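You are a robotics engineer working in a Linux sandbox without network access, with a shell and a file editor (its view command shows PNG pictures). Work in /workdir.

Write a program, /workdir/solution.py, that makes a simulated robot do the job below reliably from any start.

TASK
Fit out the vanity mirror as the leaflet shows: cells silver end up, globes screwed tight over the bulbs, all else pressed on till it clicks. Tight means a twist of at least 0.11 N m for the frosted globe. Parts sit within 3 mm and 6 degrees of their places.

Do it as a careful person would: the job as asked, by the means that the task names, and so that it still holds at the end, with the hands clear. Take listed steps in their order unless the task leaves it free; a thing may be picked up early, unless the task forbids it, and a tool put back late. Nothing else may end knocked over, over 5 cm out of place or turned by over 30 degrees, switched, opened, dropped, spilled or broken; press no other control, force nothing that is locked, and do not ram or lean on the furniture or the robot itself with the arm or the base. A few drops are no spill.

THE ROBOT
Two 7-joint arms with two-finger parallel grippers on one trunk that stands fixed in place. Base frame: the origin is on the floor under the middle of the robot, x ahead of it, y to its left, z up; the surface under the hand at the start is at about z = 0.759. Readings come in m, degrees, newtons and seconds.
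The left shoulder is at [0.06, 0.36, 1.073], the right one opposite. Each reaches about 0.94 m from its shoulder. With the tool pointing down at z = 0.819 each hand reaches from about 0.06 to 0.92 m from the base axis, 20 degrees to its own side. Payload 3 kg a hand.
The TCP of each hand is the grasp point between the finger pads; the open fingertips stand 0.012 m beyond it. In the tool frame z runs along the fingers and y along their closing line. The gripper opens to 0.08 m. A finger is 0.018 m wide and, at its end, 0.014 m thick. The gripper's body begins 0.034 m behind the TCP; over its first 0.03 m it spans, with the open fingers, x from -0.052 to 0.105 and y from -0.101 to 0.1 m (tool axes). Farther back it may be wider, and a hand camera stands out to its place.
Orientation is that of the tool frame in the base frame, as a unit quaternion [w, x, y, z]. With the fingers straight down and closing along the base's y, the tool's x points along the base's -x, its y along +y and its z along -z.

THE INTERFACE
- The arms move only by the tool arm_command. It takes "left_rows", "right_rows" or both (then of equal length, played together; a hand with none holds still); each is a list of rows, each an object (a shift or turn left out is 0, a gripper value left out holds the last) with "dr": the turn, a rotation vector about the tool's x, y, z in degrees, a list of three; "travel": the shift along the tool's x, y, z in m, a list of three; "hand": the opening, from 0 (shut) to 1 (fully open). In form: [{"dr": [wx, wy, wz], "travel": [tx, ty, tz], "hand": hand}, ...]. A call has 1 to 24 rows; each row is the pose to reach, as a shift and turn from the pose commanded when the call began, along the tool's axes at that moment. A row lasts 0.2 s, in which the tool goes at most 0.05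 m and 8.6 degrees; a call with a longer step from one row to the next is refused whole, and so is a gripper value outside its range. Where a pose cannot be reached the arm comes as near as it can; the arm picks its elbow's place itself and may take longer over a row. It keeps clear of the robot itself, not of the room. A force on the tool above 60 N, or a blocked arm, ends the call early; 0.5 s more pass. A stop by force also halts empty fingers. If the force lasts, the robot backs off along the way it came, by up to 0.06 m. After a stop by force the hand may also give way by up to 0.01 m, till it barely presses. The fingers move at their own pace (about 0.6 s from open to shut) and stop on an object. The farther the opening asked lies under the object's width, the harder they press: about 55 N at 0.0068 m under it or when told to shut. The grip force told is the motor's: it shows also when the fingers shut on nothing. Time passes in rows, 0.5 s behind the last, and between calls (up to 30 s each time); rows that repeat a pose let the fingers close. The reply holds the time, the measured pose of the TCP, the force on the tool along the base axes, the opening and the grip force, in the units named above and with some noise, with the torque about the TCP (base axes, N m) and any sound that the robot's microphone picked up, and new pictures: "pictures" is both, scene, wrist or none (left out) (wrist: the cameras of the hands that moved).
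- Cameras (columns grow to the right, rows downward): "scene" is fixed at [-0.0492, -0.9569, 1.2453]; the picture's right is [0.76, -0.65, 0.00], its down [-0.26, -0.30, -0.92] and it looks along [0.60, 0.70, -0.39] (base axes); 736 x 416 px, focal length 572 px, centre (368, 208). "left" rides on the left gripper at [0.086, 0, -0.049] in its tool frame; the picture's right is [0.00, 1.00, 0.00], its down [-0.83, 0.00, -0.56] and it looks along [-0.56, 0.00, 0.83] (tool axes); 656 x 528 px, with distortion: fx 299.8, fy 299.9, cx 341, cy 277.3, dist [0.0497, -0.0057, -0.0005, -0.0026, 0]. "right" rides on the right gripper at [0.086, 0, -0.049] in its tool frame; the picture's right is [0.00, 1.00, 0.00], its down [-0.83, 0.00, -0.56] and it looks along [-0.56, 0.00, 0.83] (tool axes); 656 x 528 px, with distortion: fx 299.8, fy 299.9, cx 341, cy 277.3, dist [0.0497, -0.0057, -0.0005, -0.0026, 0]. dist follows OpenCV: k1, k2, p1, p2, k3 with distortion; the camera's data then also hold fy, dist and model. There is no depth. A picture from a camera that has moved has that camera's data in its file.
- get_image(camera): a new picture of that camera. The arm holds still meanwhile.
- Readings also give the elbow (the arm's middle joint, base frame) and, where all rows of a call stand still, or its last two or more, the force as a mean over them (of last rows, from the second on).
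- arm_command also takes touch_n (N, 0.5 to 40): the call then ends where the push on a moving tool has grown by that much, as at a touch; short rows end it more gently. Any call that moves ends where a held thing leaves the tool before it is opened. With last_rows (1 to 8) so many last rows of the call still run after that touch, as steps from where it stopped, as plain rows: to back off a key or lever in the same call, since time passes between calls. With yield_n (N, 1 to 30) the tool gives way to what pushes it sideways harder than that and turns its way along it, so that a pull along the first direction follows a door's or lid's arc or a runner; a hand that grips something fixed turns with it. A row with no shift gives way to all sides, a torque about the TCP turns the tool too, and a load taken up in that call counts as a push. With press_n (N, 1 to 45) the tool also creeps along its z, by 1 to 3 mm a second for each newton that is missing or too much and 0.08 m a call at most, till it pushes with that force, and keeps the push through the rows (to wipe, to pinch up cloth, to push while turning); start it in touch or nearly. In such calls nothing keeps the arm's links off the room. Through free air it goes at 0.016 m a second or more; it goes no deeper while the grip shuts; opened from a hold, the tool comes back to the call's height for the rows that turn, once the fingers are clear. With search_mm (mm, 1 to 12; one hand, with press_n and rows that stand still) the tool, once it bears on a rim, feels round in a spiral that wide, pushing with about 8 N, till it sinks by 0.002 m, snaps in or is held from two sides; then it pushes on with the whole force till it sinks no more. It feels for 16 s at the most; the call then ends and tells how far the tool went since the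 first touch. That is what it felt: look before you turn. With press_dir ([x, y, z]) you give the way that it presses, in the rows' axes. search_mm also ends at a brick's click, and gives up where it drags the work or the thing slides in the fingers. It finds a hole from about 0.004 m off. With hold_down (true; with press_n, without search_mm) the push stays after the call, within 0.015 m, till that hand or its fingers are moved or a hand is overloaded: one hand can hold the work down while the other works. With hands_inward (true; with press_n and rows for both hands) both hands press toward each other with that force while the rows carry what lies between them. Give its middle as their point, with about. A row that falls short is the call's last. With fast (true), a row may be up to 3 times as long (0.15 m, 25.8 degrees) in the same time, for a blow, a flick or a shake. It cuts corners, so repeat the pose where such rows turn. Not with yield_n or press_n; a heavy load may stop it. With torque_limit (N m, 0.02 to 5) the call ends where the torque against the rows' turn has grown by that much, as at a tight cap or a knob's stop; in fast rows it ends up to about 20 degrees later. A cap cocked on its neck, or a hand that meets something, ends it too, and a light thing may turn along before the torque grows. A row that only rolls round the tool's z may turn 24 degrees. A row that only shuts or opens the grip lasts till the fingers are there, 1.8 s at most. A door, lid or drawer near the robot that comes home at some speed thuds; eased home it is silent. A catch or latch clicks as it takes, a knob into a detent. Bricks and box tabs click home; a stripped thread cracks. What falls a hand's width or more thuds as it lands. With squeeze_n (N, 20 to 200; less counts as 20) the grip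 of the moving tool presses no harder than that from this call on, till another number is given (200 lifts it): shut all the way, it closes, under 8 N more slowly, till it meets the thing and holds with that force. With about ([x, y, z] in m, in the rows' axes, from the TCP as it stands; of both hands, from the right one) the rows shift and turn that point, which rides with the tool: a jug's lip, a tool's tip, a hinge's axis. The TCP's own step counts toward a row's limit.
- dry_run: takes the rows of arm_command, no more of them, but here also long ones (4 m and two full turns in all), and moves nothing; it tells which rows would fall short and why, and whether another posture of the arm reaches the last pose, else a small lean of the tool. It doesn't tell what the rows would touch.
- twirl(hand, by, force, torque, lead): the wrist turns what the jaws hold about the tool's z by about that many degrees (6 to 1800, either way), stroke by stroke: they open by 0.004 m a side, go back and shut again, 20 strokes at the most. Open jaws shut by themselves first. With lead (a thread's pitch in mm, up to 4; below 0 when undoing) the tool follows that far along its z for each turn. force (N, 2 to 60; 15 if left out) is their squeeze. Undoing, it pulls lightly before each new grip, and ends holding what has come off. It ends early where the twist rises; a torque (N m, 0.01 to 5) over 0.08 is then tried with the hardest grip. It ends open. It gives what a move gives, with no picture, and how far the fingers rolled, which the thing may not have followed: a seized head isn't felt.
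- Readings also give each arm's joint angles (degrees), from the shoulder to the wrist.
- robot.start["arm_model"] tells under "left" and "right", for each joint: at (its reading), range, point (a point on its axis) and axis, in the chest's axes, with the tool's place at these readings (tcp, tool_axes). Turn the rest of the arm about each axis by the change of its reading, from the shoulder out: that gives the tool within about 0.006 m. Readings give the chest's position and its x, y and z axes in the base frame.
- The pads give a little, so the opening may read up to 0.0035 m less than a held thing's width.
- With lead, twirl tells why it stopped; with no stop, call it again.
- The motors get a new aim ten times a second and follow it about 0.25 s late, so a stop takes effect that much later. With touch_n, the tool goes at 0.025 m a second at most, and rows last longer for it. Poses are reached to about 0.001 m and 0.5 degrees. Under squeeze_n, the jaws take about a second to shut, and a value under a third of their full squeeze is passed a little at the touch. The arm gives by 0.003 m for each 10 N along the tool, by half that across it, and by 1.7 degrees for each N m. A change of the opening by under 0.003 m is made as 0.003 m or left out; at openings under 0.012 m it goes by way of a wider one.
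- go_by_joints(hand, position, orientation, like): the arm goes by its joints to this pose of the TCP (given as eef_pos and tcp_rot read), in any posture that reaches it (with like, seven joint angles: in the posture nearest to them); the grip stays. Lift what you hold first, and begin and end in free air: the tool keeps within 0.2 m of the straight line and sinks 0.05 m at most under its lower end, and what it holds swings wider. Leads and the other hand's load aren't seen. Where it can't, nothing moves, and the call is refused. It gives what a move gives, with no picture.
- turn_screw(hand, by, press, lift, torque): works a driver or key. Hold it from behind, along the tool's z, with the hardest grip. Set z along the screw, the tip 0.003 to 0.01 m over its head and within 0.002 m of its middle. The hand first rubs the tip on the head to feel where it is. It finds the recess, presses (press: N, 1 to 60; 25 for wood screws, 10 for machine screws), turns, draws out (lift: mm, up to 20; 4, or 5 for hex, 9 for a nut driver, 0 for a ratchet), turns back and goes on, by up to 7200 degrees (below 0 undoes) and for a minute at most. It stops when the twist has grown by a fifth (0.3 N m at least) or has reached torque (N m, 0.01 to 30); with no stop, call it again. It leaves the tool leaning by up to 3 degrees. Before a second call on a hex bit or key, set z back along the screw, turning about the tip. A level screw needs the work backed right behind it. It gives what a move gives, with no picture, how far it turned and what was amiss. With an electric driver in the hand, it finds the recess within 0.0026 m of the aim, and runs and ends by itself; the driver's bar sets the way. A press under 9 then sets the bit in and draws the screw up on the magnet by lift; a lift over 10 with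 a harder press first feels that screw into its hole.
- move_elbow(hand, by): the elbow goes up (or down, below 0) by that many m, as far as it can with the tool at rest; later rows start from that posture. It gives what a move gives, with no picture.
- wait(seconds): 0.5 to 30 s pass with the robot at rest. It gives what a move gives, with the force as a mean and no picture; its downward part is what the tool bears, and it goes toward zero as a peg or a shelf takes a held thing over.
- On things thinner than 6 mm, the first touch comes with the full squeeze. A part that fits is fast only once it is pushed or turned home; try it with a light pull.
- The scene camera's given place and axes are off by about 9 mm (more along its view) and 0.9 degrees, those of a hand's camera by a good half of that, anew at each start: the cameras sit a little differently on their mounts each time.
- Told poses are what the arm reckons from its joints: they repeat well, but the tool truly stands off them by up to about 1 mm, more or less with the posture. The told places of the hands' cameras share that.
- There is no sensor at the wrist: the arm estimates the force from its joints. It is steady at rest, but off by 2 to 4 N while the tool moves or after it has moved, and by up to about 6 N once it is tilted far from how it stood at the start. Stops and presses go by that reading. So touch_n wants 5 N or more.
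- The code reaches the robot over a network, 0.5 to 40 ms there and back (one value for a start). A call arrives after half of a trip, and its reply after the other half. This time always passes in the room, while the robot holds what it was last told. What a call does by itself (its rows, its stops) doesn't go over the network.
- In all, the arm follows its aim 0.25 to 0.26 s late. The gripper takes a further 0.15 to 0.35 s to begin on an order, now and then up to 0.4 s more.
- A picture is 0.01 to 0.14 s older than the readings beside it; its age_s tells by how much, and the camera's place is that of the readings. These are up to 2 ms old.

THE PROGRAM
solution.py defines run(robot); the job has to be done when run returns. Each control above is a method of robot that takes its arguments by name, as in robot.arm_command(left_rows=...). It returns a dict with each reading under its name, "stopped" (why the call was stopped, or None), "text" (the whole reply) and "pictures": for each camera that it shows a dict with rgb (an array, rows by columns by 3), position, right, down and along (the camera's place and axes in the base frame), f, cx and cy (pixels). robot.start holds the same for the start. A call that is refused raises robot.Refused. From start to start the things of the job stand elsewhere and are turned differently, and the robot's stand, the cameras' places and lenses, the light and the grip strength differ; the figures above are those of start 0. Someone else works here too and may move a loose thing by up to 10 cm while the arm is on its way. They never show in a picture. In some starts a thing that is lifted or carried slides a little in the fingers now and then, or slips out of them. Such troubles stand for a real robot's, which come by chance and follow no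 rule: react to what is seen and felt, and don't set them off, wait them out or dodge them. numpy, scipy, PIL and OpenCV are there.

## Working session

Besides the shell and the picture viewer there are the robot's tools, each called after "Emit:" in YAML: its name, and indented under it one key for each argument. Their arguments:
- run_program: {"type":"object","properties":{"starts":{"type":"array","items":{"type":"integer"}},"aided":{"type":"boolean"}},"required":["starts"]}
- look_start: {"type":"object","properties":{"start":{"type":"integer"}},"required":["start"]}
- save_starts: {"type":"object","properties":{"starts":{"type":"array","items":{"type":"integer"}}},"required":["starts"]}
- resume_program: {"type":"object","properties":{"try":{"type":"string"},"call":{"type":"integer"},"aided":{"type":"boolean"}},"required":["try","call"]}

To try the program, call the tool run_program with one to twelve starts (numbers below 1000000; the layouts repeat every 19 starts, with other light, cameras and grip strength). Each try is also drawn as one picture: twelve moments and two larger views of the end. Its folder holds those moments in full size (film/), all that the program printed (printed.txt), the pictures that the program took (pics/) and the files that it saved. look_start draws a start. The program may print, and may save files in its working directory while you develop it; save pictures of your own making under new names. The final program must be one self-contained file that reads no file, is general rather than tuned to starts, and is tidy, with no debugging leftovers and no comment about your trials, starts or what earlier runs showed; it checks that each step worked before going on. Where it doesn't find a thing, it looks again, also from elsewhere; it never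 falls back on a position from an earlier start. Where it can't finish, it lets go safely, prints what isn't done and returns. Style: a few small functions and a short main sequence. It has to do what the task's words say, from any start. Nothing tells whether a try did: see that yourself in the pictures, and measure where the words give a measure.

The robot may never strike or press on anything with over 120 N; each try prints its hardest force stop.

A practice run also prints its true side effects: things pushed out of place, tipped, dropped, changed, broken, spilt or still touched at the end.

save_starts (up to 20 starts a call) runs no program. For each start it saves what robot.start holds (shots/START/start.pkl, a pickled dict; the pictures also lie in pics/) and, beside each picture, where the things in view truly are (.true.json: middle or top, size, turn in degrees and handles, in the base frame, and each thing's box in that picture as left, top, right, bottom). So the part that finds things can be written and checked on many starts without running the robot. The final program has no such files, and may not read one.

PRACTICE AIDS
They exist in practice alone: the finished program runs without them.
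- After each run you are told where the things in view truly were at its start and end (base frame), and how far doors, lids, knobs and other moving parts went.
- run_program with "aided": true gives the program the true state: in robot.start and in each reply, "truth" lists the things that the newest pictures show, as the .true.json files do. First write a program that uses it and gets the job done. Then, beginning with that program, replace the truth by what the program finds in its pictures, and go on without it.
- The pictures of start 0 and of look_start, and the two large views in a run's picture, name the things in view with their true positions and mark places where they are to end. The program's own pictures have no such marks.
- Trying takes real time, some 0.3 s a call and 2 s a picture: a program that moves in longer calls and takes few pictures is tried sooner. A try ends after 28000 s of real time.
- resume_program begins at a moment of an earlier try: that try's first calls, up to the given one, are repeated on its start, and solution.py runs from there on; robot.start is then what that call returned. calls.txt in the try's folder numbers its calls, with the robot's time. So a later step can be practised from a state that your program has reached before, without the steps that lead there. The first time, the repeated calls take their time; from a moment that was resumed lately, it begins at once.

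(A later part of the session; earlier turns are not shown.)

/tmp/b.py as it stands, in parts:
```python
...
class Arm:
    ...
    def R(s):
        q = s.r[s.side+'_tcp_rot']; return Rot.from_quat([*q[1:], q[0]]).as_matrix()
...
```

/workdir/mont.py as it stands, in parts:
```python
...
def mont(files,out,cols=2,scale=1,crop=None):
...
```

View /workdir/v/a.png

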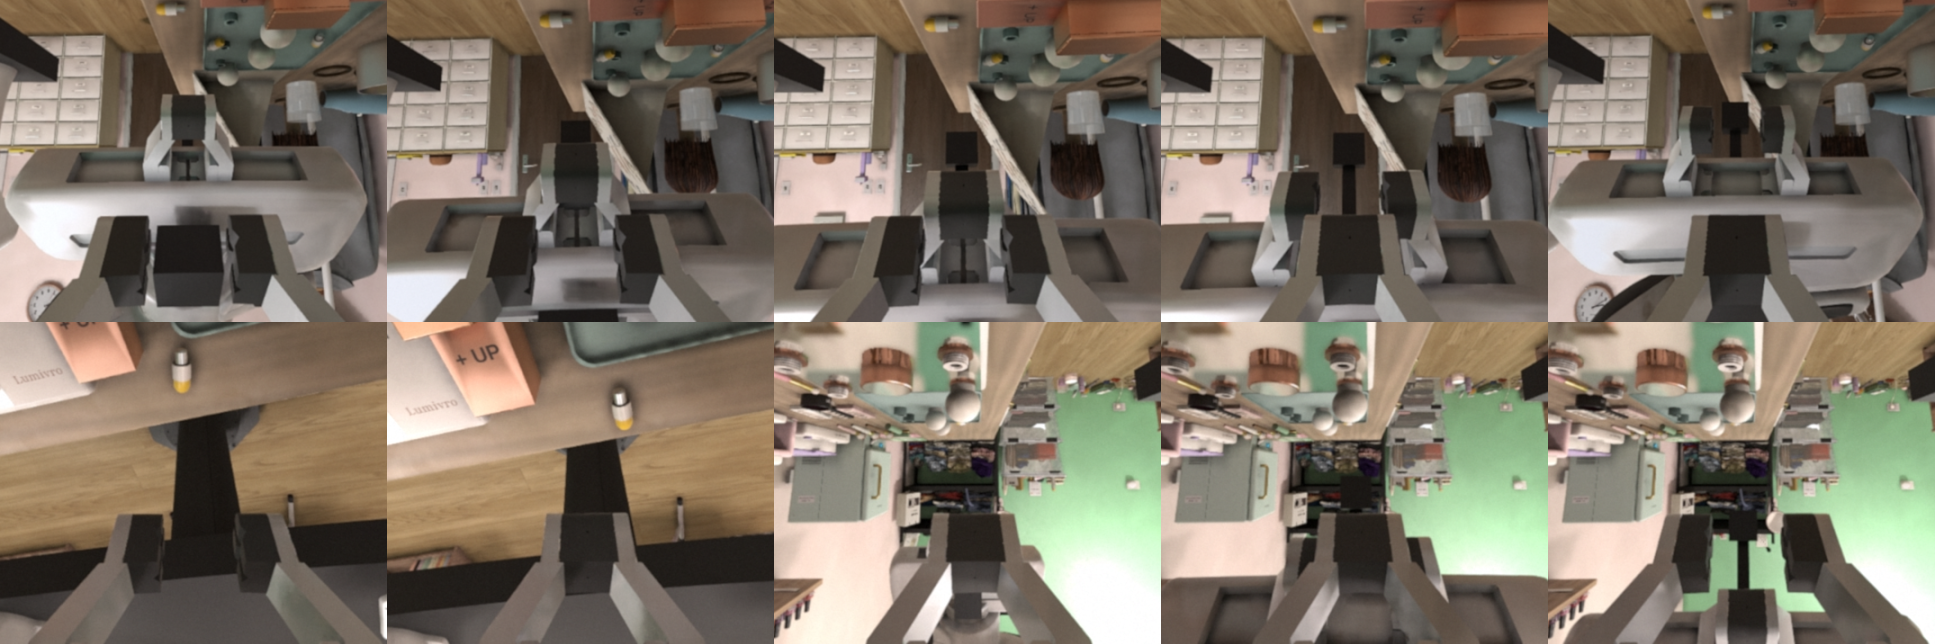

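```bash
cd /workdir && ls -la . dev runs v 2>/dev/null | head -120
```

```text
.:
total 52
drwxr-xr-x  8 agent agent 4096 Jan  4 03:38 .
drwxr-xr-x 22 root  root  4096 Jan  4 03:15 ..
drwxr-xr-x  2 agent agent 4096 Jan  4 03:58 dev
-rw-r--r--  1 agent agent  629 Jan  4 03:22 mont.py
drwxr-xr-x  2 agent agent 4096 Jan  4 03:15 pics
drwxr-xr-x 11 agent agent 4096 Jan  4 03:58 runs
drwxr-xr-x 21 agent agent 4096 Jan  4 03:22 shots
-rw-r--r--  1 agent agent 9629 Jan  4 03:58 solution.py
drwxr-xr-x  3 agent agent 4096 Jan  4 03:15 start0
drwxr-xr-x  2 agent agent 4096 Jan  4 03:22 v

dev:
total 80
drwxr-xr-x 2 agent agent 4096 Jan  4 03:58 .
drwxr-xr-x 8 agent agent 4096 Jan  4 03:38 ..
-rw-r--r-- 1 agent agent 2318 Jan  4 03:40 base0.py
-rw-r--r-- 1 agent agent 5213 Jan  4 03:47 base1.py
-rw-r--r-- 1 agent agent  968 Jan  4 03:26 e1.py
-rw-r--r-- 1 agent agent 1560 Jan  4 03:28 e2.py
-rw-r--r-- 1 agent agent 2130 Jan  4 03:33 e3.py
-rw-r--r-- 1 agent agent 1674 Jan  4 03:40 e4.py
-rw-r--r-- 1 agent agent 1035 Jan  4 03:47 e5.py
-rw-r--r-- 1 agent agent  990 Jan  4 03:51 e6.py
-rw-r--r-- 1 agent agent 2098 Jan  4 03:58 e7.py
-rw-r--r-- 1 agent agent 2537 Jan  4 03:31 geo.py
-rw-r--r-- 1 agent agent  921 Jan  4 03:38 k1.py
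-rw-r--r-- 1 agent agent  952 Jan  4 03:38 kin.py
-rw-r--r-- 1 agent agent  276 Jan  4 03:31 m0.pkl
-rw-r--r-- 1 agent agent  276 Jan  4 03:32 m1.pkl
-rw-r--r-- 1 agent agent 1960 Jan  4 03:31 m1.py
-rw-r--r-- 1 agent agent 2567 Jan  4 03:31 m2.py
-rw-r--r-- 1 agent agent 1634 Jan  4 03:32 m3.py

runs:
total 44
drwxr-xr-x 11 agent agent 4096 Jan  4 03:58 .
drwxr-xr-x  8 agent agent 4096 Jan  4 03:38 ..
drwxr-xr-x  3 agent agent 4096 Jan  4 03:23 002_start9
drwxr-xr-x  4 agent agent 4096 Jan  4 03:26 003_start0
drwxr-xr-x  4 agent agent 4096 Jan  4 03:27 004_start0
drwxr-xr-x  4 agent agent 4096 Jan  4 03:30 005_start0
drwxr-xr-x  4 agent agent 4096 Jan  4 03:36 006_start0
drwxr-xr-x  4 agent agent 4096 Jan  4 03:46 007_start0
drwxr-xr-x  4 agent agent 4096 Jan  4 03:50 008_start0
drwxr-xr-x  4 agent agent 4096 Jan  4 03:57 009_start0
drwxr-xr-x  4 agent agent 4096 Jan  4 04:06 010_start0

v:
total 6800
drwxr-xr-x 2 agent agent    4096 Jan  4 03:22 .
drwxr-xr-x 8 agent agent    4096 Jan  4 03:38 ..
-rw-r--r-- 1 agent agent 1716151 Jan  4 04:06 a.png
-rw-r--r-- 1 agent agent 2147401 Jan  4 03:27 b.png
-rw-r--r-- 1 agent agent 3086788 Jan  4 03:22 c.png
```

```bash
cd /workdir && cat dev/base0.py dev/base1.py dev/geo.py mont.py
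```

```text
import numpy as np, cv2, pickle, json
from scipy.spatial.transform import Rotation as Rot
np.set_printoptions(precision=4, suppress=True, linewidth=200)
DOWN = np.diag([-1.0, 1.0, -1.0])
def rot(axis, deg):
    a = np.array({'x':[1,0,0],'y':[0,1,0],'z':[0,0,1]}[axis] if isinstance(axis,str) else axis, float)
    return Rot.from_rotvec(a/np.linalg.norm(a)*np.radians(deg)).as_matrix()
def down(yaw=0, tilt=0, roll=0):
    return rot('z', yaw) @ DOWN @ rot('y', tilt) @ rot('x', roll)
class Arm:
    def __init__(s, robot, side):
        s.robot, s.side = robot, side; s.r = robot.start; s.shots=[]
    @property
    def p(s): return np.array(s.r[s.side+'_eef_pos'])
    @property
    def R(s):
        q = s.r[s.side+'_tcp_rot']; return Rot.from_quat([*q[1:], q[0]]).as_matrix()
    @property
    def F(s): return np.array(s.r[s.side+'_contact_force'])
    @property
    def w(s): return s.r[s.side+'_grip_width']
    def cmd(s, rows, **kw):
        s.r = s.robot.arm_command(**{s.side+'_rows': rows}, **kw)
        return s.r
    def go(s, p, R=None, step=0.045, hand=None, **kw):
        R = s.R if R is None else R
        while True:
            d = s.R.T @ (np.array(p) - s.p); w = Rot.from_matrix(s.R.T @ R).as_rotvec(degrees=True)
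            n = int(max(1, np.ceil(np.linalg.norm(d)/step), np.ceil(np.linalg.norm(w)/8)))
            rows = [{'dr': (w*k/n).tolist(), 'travel': (d*k/n).tolist()} for k in range(1, min(n,24)+1)]
            if hand is not None:
                for r in rows: r['hand'] = hand
            s.cmd(rows, **kw)
            if n <= 24 or s.r['stopped']: return s.r
    def grip(s, w, **kw): return s.cmd([{'hand': w/0.08}], **kw)
    def look(s, tag=''):
        s.r = {**s.r, **s.robot.get_image(camera=s.side)}
        pic = dict(s.r['pictures'][s.side]); pic.update(p=s.p, R=s.R, w=s.w, tag=tag, side=s.side, q=s.r[s.side+'_joint angles'], truth=s.r.get('truth'))
        s.shots.append(pic); return pic
    def aim(s, pt, dist, R, tag=''):
        cam = np.array([0.086,0,-0.049]); al = np.array([-0.5624,0,0.8269])
        s.go(np.array(pt) - R@(cam+al*dist), R); return s.look(tag)
    def info(s, t=''):
        print(t, s.side, 'p', s.p, 'F', s.F, 'T', s.r[s.side+'_wrist_torque'], 'w', s.w, 'ff', s.r[s.side+'_finger_force'], 'q', s.r[s.side+'_joint angles'], 't', s.r['t'])
from scipy.optimize import least_squares
def campose(pic, m):
    A = np.stack([pic['right'], pic['down'], pic['along']], 1)
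    u,_,vt=np.linalg.svd(A); A=u@vt
    return pic['position'] + A @ m[:3], A @ Rot.from_rotvec(m[3:6]).as_matrix()
def proj(pic, m, X):
    c, A = campose(pic, m); Y = (X - c) @ A
    x, y = Y[...,0]/Y[...,2], Y[...,1]/Y[...,2]; k1,k2,p1,p2,k3 = pic['dist']; r2 = x*x+y*y
    g = 1+k1*r2+k2*r2*r2
    return np.stack([pic['cx']+pic['f']*(x*g+2*p1*x*y+p2*(r2+2*x*x)), pic['cy']+pic['fy']*(y*g+p1*(r2+2*y*y)+2*p2*x*y)], -1)
def ray(pic, m, uv):
    c, A = campose(pic, m)
    K=np.array([[pic['f'],0,pic['cx']],[0,pic['fy'],pic['cy']],[0,0,1]])
    n=cv2.undistortPoints(np.array(uv,float).reshape(-1,1,2),K,pic['dist']).reshape(-1,2)
    return c, np.c_[n,np.ones(len(n))]@A.T
def onz(pic,m,uv,z):
    c,d=ray(pic,m,uv); return c+d*((z-c[2])/d[:,2:3])
def circle(c,r,n=32):
    a=np.arange(n)*2*np.pi/n; e=np.stack([np.cos(a),np.sin(a),0*a],1)
    return np.array(c)+r*e, np.stack([-np.sin(a),np.cos(a),0*a],1)
def line(a,b,n=10):
    a,b=np.array(a,float),np.array(b,float); t=((np.arange(n)+.5)/n)[:,None]
    return a+(b-a)*t, np.tile((b-a)/np.linalg.norm(b-a),(n,1))
def edges(pic,m,P,T,rad):
    if 'img' not in pic: pic['img']=cv2.GaussianBlur(pic['rgb'].astype(np.float32),(0,0),0.6)
    uv=proj(pic,m,P); t=proj(pic,m,P+1e-4*T)-uv; t/=np.linalg.norm(t,axis=1,keepdims=True); n=np.stack([t[:,1],-t[:,0]],1)
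    s=np.arange(-rad-1,rad+1.01,0.25); xy=(uv[:,None]+n[:,None]*s[None,:,None]).astype(np.float32)
    v=cv2.remap(pic['img'],xy[...,0],xy[...,1],cv2.INTER_CUBIC)
    g=np.linalg.norm(v[:,4:]-v[:,:-4],axis=2); s=s[2:-2]
    k=np.argmax(g*np.exp(-0.5*(s/rad)**2),1); i=np.arange(len(k)); 
    for _ in range(4):
        k=np.clip(k,1,len(s)-2); k=k+np.argmax(np.stack([g[i,k-1],g[i,k],g[i,k+1]],1),1)-1
    ok=(k>0)&(k<len(s)-1); k=np.clip(k,1,len(s)-2)
    a,b,c=g[i,k-1],g[i,k],g[i,k+1]; d=s[k]+0.25*np.clip(0.5*(a-c)/(a-2*b+c-1e-9),-1,1)
    ok&=(b>10)&(uv[:,0]>8)&(uv[:,0]<648)&(uv[:,1]>8)&(uv[:,1]<385)
    return uv+n*d[:,None],n,ok

M={'left':np.array([-0.4152,-3.5011,10.5112,2.2255,11.8559,6.9631])/1000,'right':np.array([-3.7484,1.2236,4.9323,1.581,3.6143,0.9709])/1000}
def fmodel():
    parts=[]
    for i in (-1,1):
        for j in (-1,0,1):
            c=np.array([i*69,j*78,0.]); parts+=[circle(c,10),circle(c+[0,0,-1.5],4.3,16),circle(c+[0,0,-10.3],14.7)]
        parts+=[line([i*89,-98,-11],[i*89,104,-11],20),line([i*79.8,-192.1,0.8],[i*79.8,-155.1,0.8])]
    for y in (-98,104): parts+=[line([-89,y,-11],[89,y,-11],20)]
    for y in (-192.1,-155.1): parts+=[line([-80,y,0.8],[80,y,0.8],20)]
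    return np.vstack([p[0] for p in parts])/1000,np.vstack([p[1] for p in parts])
FX=np.array([0.57967,0.18102,0.79217,0.0555])
def track(pic):
    P0,T0=fmodel(); m=M[pic['side']]; x=FX.copy()
    def mod(x): R=rot('z',np.degrees(x[3])); return P0@R.T+x[:3],T0@R.T
    for rad in (8,5,3,2):
        q,n,ok=edges(pic,m,*mod(x),rad)
        x=least_squares(lambda x:((proj(pic,m,mod(x)[0][ok])-q[ok])*n[ok]).sum(1),x,loss='cauchy',f_scale=rad/5,x_scale=1e-3).x
    del pic['img']; FX[:]=x; print('frame',x*1000)
def W(x,y,z): return FX[:3]+rot('z',np.degrees(FX[3]))@np.array([x,y,z])/1000
def extra(r): return [l for l in r['text'].split('\n') if not l.startswith(('left','right','chest','t:'))]
def fine(a,p,R=None):
    a.go(p,R); a.cmd([{}]); a.go(p,R)
def show(a,t=''): print(t,'z %.1f'%((a.p[2]-FX[2])*1000),'xy',(a.p-FX[:3])@rot('z',np.degrees(FX[3]))[:,:2]*1000,'F',a.F,'T',a.r[a.side+'_wrist_torque'],'w',a.w,a.r[a.side+'_finger_force'],'t',a.r['t'],extra(a.r))
def descend(a,dist,step=0.002,lim=30):
    F0=a.F
    for k in range(int(dist/step)):
        a.cmd([{'travel':[0,0,step]}]*2); show(a)
        if (a.F-F0)[2]>lim or a.r['stopped'] or 'heard' in a.r['text']: break
def pick(a,p,R,w,sq=200):
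    a.go(np.array([p[0],p[1],0.88]),R,hand=w/0.08); fine(a,np.array(p)+[0,0,0.03],R); a.go(p,R,step=0.02)
    a.grip(0,squeeze_n=sq); show(a,'gripped'); a.go(np.array([p[0],p[1],0.88]),R); a.look('held')
def tr(a,name): print([(t['centre'],t['yaw'],t['tilt']) for t in a.r['truth'] if name in t['name']])

def press(a, top=55, step=0.001):
    F0=a.F.copy()
    for k in range(40):
        d=a.F-F0; side=np.array([d[0],d[1],0])*0.00012
        t=a.R.T@(side+[0,0,-step]); a.cmd([{'travel':t.tolist()}]); show(a,'p')
        if 'heard' in a.r['text'] or a.r['stopped'] or (a.F-F0)[2]>top: break
def track2(pic):
    P0,T0=fmodel(); m=M[pic['side']]; g=cv2.GaussianBlur(pic['rgb'].astype(np.float32),(0,0),1.2)
    gx,gy=cv2.Sobel(g,-1,1,0)/8,cv2.Sobel(g,-1,0,1)/8; best=[]
    for dx in np.arange(-12,13,1.5):
      for dy in np.arange(-12,13,1.5):
        for da in np.arange(-3,3.1,1):
            x=FX+[dx/1000,dy/1000,0,np.radians(da)]; R=rot('z',np.degrees(x[3])); P=P0@R.T+x[:3]
            uv=proj(pic,m,P); t=proj(pic,m,P+1e-4*T0@R.T)-uv; t/=np.linalg.norm(t,axis=1,keepdims=True); u=np.round(uv).astype(int); ok=(u[:,0]>0)&(u[:,0]<656)&(u[:,1]>0)&(u[:,1]<385); u=u[ok]; t=t[ok]
            best.append((np.minimum(np.linalg.norm(gx[u[:,1],u[:,0]]*t[:,1:]-gy[u[:,1],u[:,0]]*t[:,:1],axis=1),20).mean(),list(x)))
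    FX[:]=max(best)[1]; track(pic)
import numpy as np, cv2, pickle
from scipy.spatial.transform import Rotation as Rot
from scipy.optimize import least_squares
from scipy.ndimage import map_coordinates
np.set_printoptions(precision=4, suppress=True, linewidth=200)
def campose(pic, m):
    A = np.stack([pic['right'], pic['down'], pic['along']], 1)
    u,_,vt=np.linalg.svd(A); A=u@vt
    return pic['position'] + A @ m[:3], A @ Rot.from_rotvec(m[3:6]).as_matrix()
def proj(pic, m, X):
    c, A = campose(pic, m); Y = (X - c) @ A
    x, y = Y[...,0]/Y[...,2], Y[...,1]/Y[...,2]; k1,k2,p1,p2,k3 = pic['dist']; r2 = x*x+y*y
    g = 1+k1*r2+k2*r2*r2
    return np.stack([pic['cx']+pic['f']*(x*g+2*p1*x*y+p2*(r2+2*x*x)), pic['cy']+pic['fy']*(y*g+p1*(r2+2*y*y)+2*p2*x*y)], -1)
def ray(pic, m, uv):
    c, A = campose(pic, m)
    K=np.array([[pic['f'],0,pic['cx']],[0,pic['fy'],pic['cy']],[0,0,1]])
    n=cv2.undistortPoints(np.array(uv,float).reshape(-1,1,2),K,pic['dist']).reshape(-1,2)
    return c, np.c_[n,np.ones(len(n))]@A.T
def onz(pic,m,uv,z):
    c,d=ray(pic,m,uv); return c+d*((z-c[2])/d[:,2:3])
def circle(c,r,n=32):
    a=np.arange(n)*2*np.pi/n; e=np.stack([np.cos(a),np.sin(a),0*a],1)
    return np.array(c)+r*e, np.stack([-np.sin(a),np.cos(a),0*a],1)
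def line(a,b,n=10):
    a,b=np.array(a,float),np.array(b,float); t=((np.arange(n)+.5)/n)[:,None]
    return a+(b-a)*t, np.tile((b-a)/np.linalg.norm(b-a),(n,1))
def edges(pic,m,P,T,rad):
    if 'img' not in pic: pic['img']=cv2.GaussianBlur(pic['rgb'].astype(np.float32),(0,0),0.6)
    uv=proj(pic,m,P); t=proj(pic,m,P+1e-4*T)-uv; t/=np.linalg.norm(t,axis=1,keepdims=True); n=np.stack([t[:,1],-t[:,0]],1)
    s=np.arange(-rad-1,rad+1.01,0.25); xy=(uv[:,None]+n[:,None]*s[None,:,None]).astype(np.float32)
    v=cv2.remap(pic['img'],xy[...,0],xy[...,1],cv2.INTER_CUBIC)
    g=np.linalg.norm(v[:,4:]-v[:,:-4],axis=2); s=s[2:-2]
    k=np.argmax(g*np.exp(-0.5*(s/rad)**2),1); i=np.arange(len(k)); 
    for _ in range(4):
        k=np.clip(k,1,len(s)-2); k=k+np.argmax(np.stack([g[i,k-1],g[i,k],g[i,k+1]],1),1)-1
    ok=(k>0)&(k<len(s)-1); k=np.clip(k,1,len(s)-2)
    a,b,c=g[i,k-1],g[i,k],g[i,k+1]; d=s[k]+0.25*np.clip(0.5*(a-c)/(a-2*b+c-1e-9),-1,1)
    ok&=(b>10)&(uv[:,0]>8)&(uv[:,0]<648)&(uv[:,1]>8)&(uv[:,1]<385)
    return uv+n*d[:,None],n,ok
def draw(pic,m,P,scale=2):
    im=cv2.resize(pic['rgb'][...,::-1],None,fx=scale,fy=scale,interpolation=cv2.INTER_CUBIC)
    for u in (proj(pic,m,P)+.5)*scale-.5:
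        if abs(u).max()<1e4: cv2.circle(im,(int(round(u[0])),int(round(u[1]))),1,(0,255,0),-1)
    return im
import sys,cv2,numpy as np
def mont(files,out,cols=2,scale=1,crop=None):
    ims=[]
    for f in files:
        im=cv2.imread(f) if isinstance(f,str) else f
        if crop: im=im[crop[1]:crop[3],crop[0]:crop[2]]
        if scale!=1: im=cv2.resize(im,None,fx=scale,fy=scale,interpolation=cv2.INTER_CUBIC if scale>1 else cv2.INTER_AREA)
        ims.append(im)
    h=max(i.shape[0] for i in ims); w=max(i.shape[1] for i in ims)
    rows=(len(ims)+cols-1)//cols
    M=np.zeros((rows*h,cols*w,3),np.uint8)
    for k,i in enumerate(ims):
        M[k//cols*h:k//cols*h+i.shape[0],k%cols*w:k%cols*w+i.shape[1]]=i
    cv2.imwrite(out,M)
```

View /workdir/start0/pics/000_scene.png

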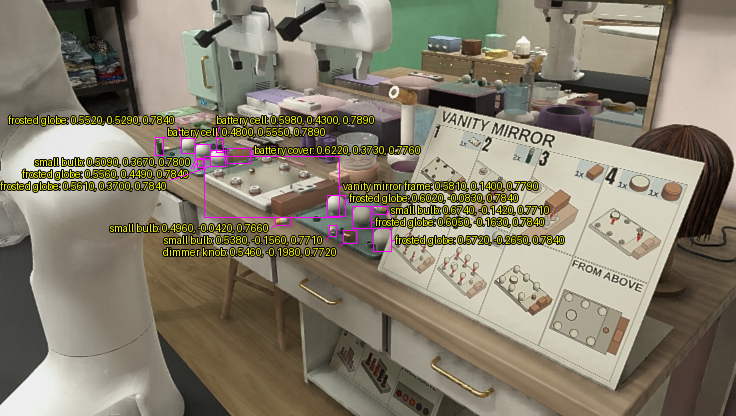

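```bash
cd /workdir && python -c "
from mont import mont
mont(['shots/%d/pics/'%s+f for s in (1,5,9) for f in sorted(__import__('os').listdir('shots/%d/pics'%s)) if f.endswith('png') and 'scene' not in f],'v/a.png',2,1)
"; ls shots/1/pics; cat shots/1/pics/*left*.true.json | head -c 2500; cat dev/e7.py dev/kin.py
```

```text
000_left.json
000_left.png
000_left.true.json
000_right.json
000_right.png
000_right.true.json
000_scene.json
000_scene.png
000_scene.true.json
{"time_s": 0.0, "things": [{"name": "vanity mirror frame", "centre": [0.538, 0.188, 0.774], "size": [0.302, 0.19, 0.04], "yaw": -80.0, "tilt": 0, "foot_top_z": [0.754, 0.794], "box": [131, 61, 506, 309]}, {"name": "battery cell", "centre": [0.533, 0.592, 0.784], "size": [0.014, 0.014, 0.05], "yaw": -158.0, "tilt": 0, "foot_top_z": [0.759, 0.809]}, {"name": "battery cell", "centre": [0.541, 0.478, 0.784], "size": [0.014, 0.014, 0.05], "yaw": -81.0, "tilt": 0, "foot_top_z": [0.759, 0.809], "box": [626, 207, 680, 239]}, {"name": "small bulb", "centre": [0.467, -0.093, 0.76], "size": [0.013, 0.013, 0.031], "yaw": -97.0, "tilt": 90, "foot_top_z": [0.751, 0.769], "box": [-18, 108, 11, 151]}, {"name": "small bulb", "centre": [0.435, 0.356, 0.765], "size": [0.013, 0.013, 0.031], "yaw": 105.0, "tilt": 90, "foot_top_z": [0.758, 0.773], "box": [530, 61, 554, 111]}, {"name": "small bulb", "centre": [0.534, 0.001, 0.76], "size": [0.013, 0.013, 0.031], "yaw": -22.0, "tilt": 90, "foot_top_z": [0.754, 0.767], "box": [135, 192, 153, 223]}, {"name": "small bulb", "centre": [0.585, 0.522, 0.76], "size": [0.013, 0.013, 0.031], "yaw": -20.0, "tilt": 90, "foot_top_z": [0.753, 0.768], "box": [630, 240, 662, 256]}, {"name": "small bulb", "centre": [0.517, -0.088, 0.765], "size": [0.013, 0.013, 0.031], "yaw": -160.0, "tilt": 90, "foot_top_z":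 [0.759, 0.772], "box": [8, 177, 56, 204]}, {"name": "frosted globe", "centre": [0.465, 0.557, 0.779], "size": [0.036, 0.036, 0.039], "yaw": -81.0, "tilt": 0, "foot_top_z": [0.759, 0.798]}, {"name": "frosted globe", "centre": [0.566, -0.055, 0.779], "size": [0.036, 0.036, 0.039], "yaw": -81.0, "tilt": 0, "foot_top_z": [0.759, 0.798], "box": [60, 224, 117, 265]}, {"name": "frosted globe", "centre": [0.478, 0.478, 0.779], "size": [0.036, 0.036, 0.039], "yaw": -81.0, "tilt": 0, "foot_top_z": [0.759, 0.798], "box": [645, 118, 694, 171]}, {"name": "frosted globe", "centre": [0.648, -0.098, 0.779], "size": [0.036, 0.036, 0.039], "yaw": 101.0, "tilt": 0, "foot_top_z": [0.759, 0.798], "box": [60, 289, 109, 326]}, {"name": "frosted globe", "centre": [0.491, 0.399, 0.779], "size": [0.036, 0.036, 0.039], "yaw": -81.0, "tilt": 0, "foot_top_z": [0.759, 0.798], "box": [546, 139, 609, 188]}, {"name": "frosted globe", "centre": [0.487, -0.189, 0.774], "size": [0.036, 0.036, 0.039], "yaw": 151.0, "tilt": 0, "foot_top_z": [0.754, 0.793]}, {"name": "battery cover", "centre": [0.552, 0.409, 0.771], "size": [0.03, 0.053, 0.024], "yaw": -81.0, "tilt": 0, "foot_top_def run(robot):
    L, Rr = Arm(robot,'left'), Arm(robot,'right'); R=down(3.5)
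    FX[:]=[0.5796,0.1783,0.7923,0.0666]
    L.go([0.5,0.35,0.95],down(-90,-20)); Rr.r=L.r
    d=np.array([np.cos(np.radians(170)),np.sin(np.radians(170)),0]); c=np.array([0.496,-0.042,0.7655])
    Rr.go([0.45,-0.1,0.92],down(90)); Rr.go([0.49,-0.05,0.90],down(170),hand=0.3); Rr.look('pre')
    pick(Rr,c+d*(0.007-0.0155)+[0,0,0.0073],down(170),0.024)
    H=np.array([0.5,0.06,0.90]); RR=down(90,-45); RL=down(-90,-45)
    Rr.go(H+[0,-0.03,0.02],down(90,0)); fine(Rr,H,RR); Rr.info(); Rr.look('hold'); tr(Rr,'bulb')
    axis=-Rr.R[:,0]; pin=Rr.p+Rr.R[:,2]*0.0073-axis*0.007
    L.r=Rr.r; L.go(pin+axis*0.08,RL,hand=0.3); L.info(); print(extra(L.r)); L.look('see')
    fine(L,pin+axis*0.045,RL); L.look('see2')
    L.go(pin+axis*0.030,RL,step=0.004); L.cmd([{}]); L.info(); print(extra(L.r), L.p-(pin+axis*0.030)); L.look('at'); Rr.r=L.r; Rr.look('at')
    L.grip(0); L.info(); Rr.r=L.r; Rr.info(); Rr.grip(0.024); L.r=Rr.r; L.info(); L.look('got')
    L.go(L.p+axis*0.04); L.look('got2'); Rr.r=L.r; Rr.look('got2'); tr(Rr,'bulb')
    Rr.go([0.45,-0.15,0.95],down(45)); L.r=Rr.r
    L.go(W(-69,0,90),R); track2(L.look('over')); tr(L,'bulb'); fine(L,W(-69,0,36),R); show(L)
    L.cmd([{'travel':[0,0,0.002*k]} for k in range(1,12)],touch_n=6); show(L,'touch')
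    press(L,55,0.0015)
    L.grip(0.03); L.go(W(-69,0,90),R); L.look('after'); tr(L,'bulb')
    pick(L,[0.555,0.45,0.788],R,0.055)
    L.go(W(-69,0,90),down(-40)); track2(L.look('over')); fine(L,W(-69,0,50),down(40)); show(L)
    L.cmd([{'travel':[0,0,0.002*k]} for k in range(1,24)],touch_n=6); show(L,'touch')
    for k in range(9):
        L.r=robot.twirl(hand='left',by=80,force=15,lead=1.5,torque=0.2); show(L,'twirl'); print(L.r['left_joint angles'],Rot.from_matrix(L.R@DOWN.T).as_rotvec(degrees=True))
        if k>4: L.look('tw'); print([t for t in L.r['truth'] if 'globe' in t['name'] and t['centre'][2]>0.79])
        L.go(L.p,down(40))
    L.go(W(-69,0,90),R); L.look('after'); tr(L,'frame')
    pickle.dump(L.shots+Rr.shots, open('shots.pkl','wb'))
import numpy as np, pickle
from scipy.spatial.transform import Rotation as Rot
from scipy.optimize import least_squares
S=pickle.load(open('/workdir/shots/0/start.pkl','rb'))
def fk(side,q,pts=False):
    m=S['arm_model'][side]; R=np.eye(3); t=np.array(S['chest position']); P=[]
    for a,p,q0,qi in zip(m['axis'],m['point'],m['at'],q):
        P.append(R@p+t)
        Q=Rot.from_rotvec(np.array(a)*np.radians(qi-q0)).as_matrix(); t=t+R@(p-Q@p); R=R@Q
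    if pts: return np.array(P)
    return R@m['tcp']+t, R@np.array(m['tool_axes']).T
def ik(side,p,R,q0=None,w=1e-3):
    m=S['arm_model'][side]; rg=np.array(m['range']); q0=np.array(m['at'] if q0 is None else q0); mid=rg.mean(1)
    def res(q):
        a,B=fk(side,q); return np.r_[(a-p)*100,Rot.from_matrix(R.T@B).as_rotvec()*20,w*(q-mid)/(rg[:,1]-rg[:,0])*30]
    s=least_squares(res,np.clip(q0,rg[:,0]+1,rg[:,1]-1),bounds=(rg[:,0],rg[:,1]),max_nfev=60)
    return s.x, np.linalg.norm(s.fun[:6])
```

View /workdir/v/a.png

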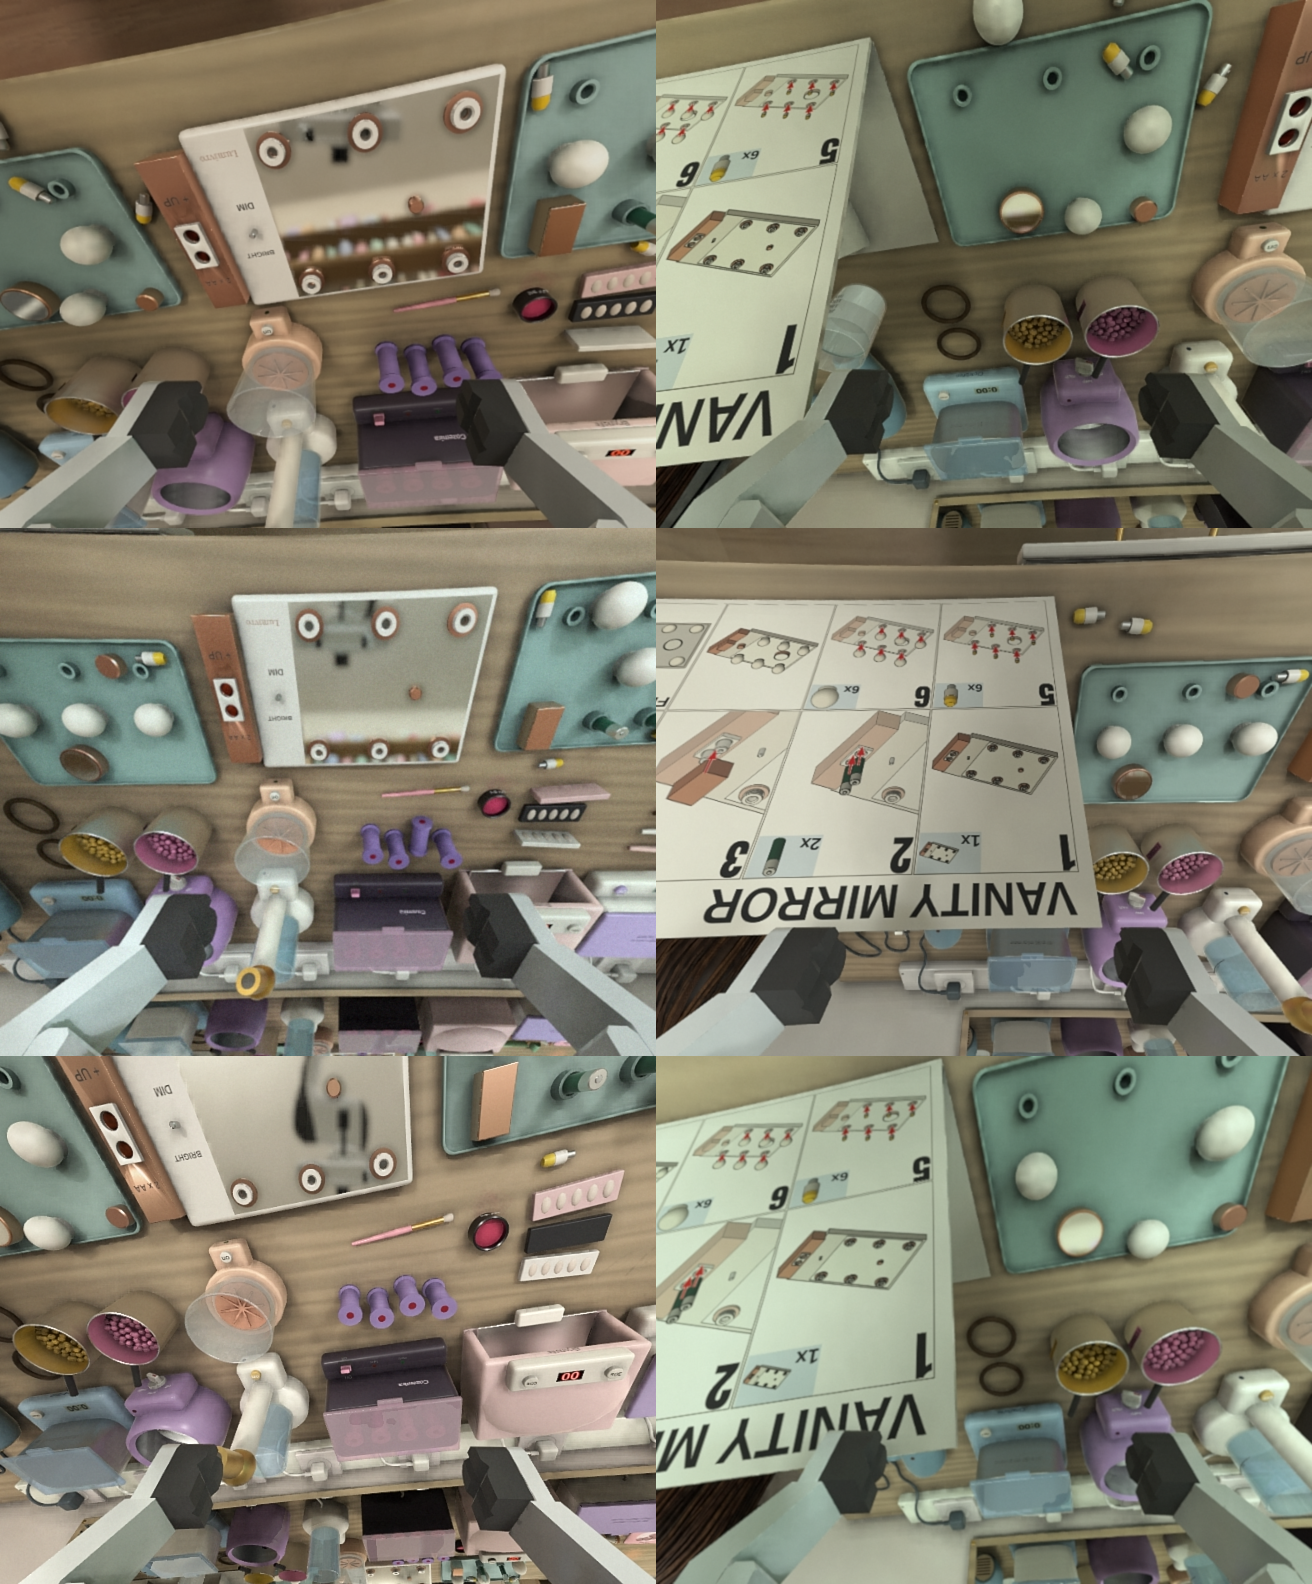

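```bash
cd /workdir && cat > dev/lay.py <<'E'
import json,glob,numpy as np,pickle
from collections import defaultdict
D=defaultdict(list)
for s in range(19):
    T={}
    for f in glob.glob('shots/%d/pics/*.true.json'%s):
        for t in json.load(open(f))['things']: T[(t['name'],tuple(t['centre']))]=t
    T=list(T.values())
    fr=[t for t in T if 'frame' in t['name']][0]
    a=np.radians(fr['yaw']+90); R=np.array([[np.cos(a),-np.sin(a)],[np.sin(a),np.cos(a)]])
    o=np.array(fr['centre'][:2])+R@[0,0.041]; z0=fr['foot_top_z'][0]
    S=pickle.load(open('shots/%d/start.pkl'%s,'rb'))
    print(s,'frame',o.round(3),round(np.degrees(a)),z0,'L',S['left_eef_pos'],'R',S['right_eef_pos'],len(T))
    for t in T:
        l=(np.array(t['centre'][:2])-o)@R
        D[t['name']].append([*(l*1000),(t['foot_top_z'][1]-z0)*1000,t['tilt'],*t['centre'][:2]])
for n,v in D.items():
    v=np.array(v); print(n,len(v),'local min',v.min(0).round(2),'max',v.max(0).round(2))
E
python dev/lay.py
```

```text
0 frame [0.579 0.181] 3 0.759 L [0.5522, 0.1459, 1.0469] R [0.5054, -0.2402, 1.0998] 16
1 frame [0.531 0.228] 10 0.754 L [0.5028, 0.1947, 1.0045] R [0.602, -0.181, 1.0342] 16
2 frame [0.654 0.14 ] -10 0.759 L [0.5669, 0.1606, 1.0106] R [0.5387, -0.4027, 1.0688] 16
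3 frame [0.496 0.105] -13 0.762 L [0.4811, 0.0653, 1.0248] R [0.4599, -0.3112, 1.0872] 16
4 frame [0.71  0.225] -10 0.768 L [0.607, 0.2188, 1.0272] R [0.4922, -0.2423, 1.084] 16
5 frame [0.54  0.211] 1 0.755 L [0.5248, 0.1643, 1.0938] R [0.5145, -0.3656, 1.0817] 16
6 frame [0.491 0.219] -2 0.751 L [0.4964, 0.2238, 1.0089] R [0.4976, -0.2819, 1.0002] 16
7 frame [0.567 0.326] 1 0.767 L [0.5566, 0.4134, 1.0861] R [0.4076, -0.0468, 1.0464] 16
8 frame [0.516 0.305] 3 0.76 L [0.539, 0.2686, 1.1093] R [0.6088, -0.1059, 1.0437] 16
9 frame [0.504 0.275] 11 0.763 L [0.6102, 0.3226, 1.1104] R [0.6247, -0.1746, 1.0534] 16
10 frame [0.595 0.199] -10 0.751 L [0.5116, 0.1831, 1.041] R [0.5841, -0.2251, 1.0052] 16
11 frame [0.616 0.246] -5 0.758 L [0.615, 0.2781, 1.0802] R [0.5145, -0.1897, 1.0082] 16
12 frame [0.539 0.099] -6 0.769 L [0.4996, 0.1276, 1.0703] R [0.4514, -0.2691, 1.0699] 16
13 frame [0.594 0.226] 3 0.756 L [0.5227, 0.3146, 1.014] R [0.4801, -0.1812, 1.0414] 16
14 frame [0.641 0.214] -2 0.769 L [0.5725, 0.2255, 1.0785] R [0.5963, -0.2716, 1.0642] 16
15 frame [0.602 0.151] -1 0.761 L [0.6391, 0.1845, 1.0967] R [0.6196, -0.2982, 1.0268] 16
16 frame [0.531 0.315] 0 0.767 L [0.5097, 0.3325, 1.0875] R [0.6031, -0.128, 1.1006] 16
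17 frame [0.492 0.212] 10 0.765 L [0.4941, 0.1412, 1.013] R [0.5327, -0.2426, 1.0984] 16
18 frame [0.594 0.171] 3 0.76 L [0.5728, 0.1065, 1.0869] R [0.562, -0.3854, 1.0434] 16
vanity mirror frame 19 local min [ -0.   -41.    40.     0.     0.49   0.06] max [  0.   -41.    40.     0.     0.7    0.28]
battery cell 38 local min [-79.14 232.15  51.     0.     0.48   0.33] max [115.18 420.47  56.     0.     0.82   0.75]
small bulb 106 local min [-1.1872e+02 -4.8561e+02  1.3000e+01  0.0000e+00  3.8000e-01 -4.0000e-01] max [139.1  403.56  36.    94.     0.83   0.7 ]
frosted globe 114 local min [-1.2518e+02 -4.6311e+02  3.9000e+01  0.0000e+00  4.1000e-01 -3.4000e-01] max [ 85.09 417.68  45.     1.     0.74   0.72]
battery cover 19 local min [ 29.11 174.21  29.     0.     0.51   0.28] max [ 98.56 206.35  29.     0.     0.79   0.52]
dimmer knob 7 local min [-5.3650e+01 -3.7671e+02  2.1000e+01  0.0000e+00  3.7000e-01 -2.2000e-01] max [ 9.0470e+01 -2.3418e+02  2.1000e+01  0.0000e+00  6.4000e-01  6.0000e-02]
magnifying mirror 1 local min [ 5.7550e+01 -3.8429e+02  2.1000e+01  0.0000e+00  6.3000e-01 -9.0000e-02] max [ 5.7550e+01 -3.8429e+02  2.1000e+01  0.0000e+00  6.3000e-01 -9.0000e-02]
```

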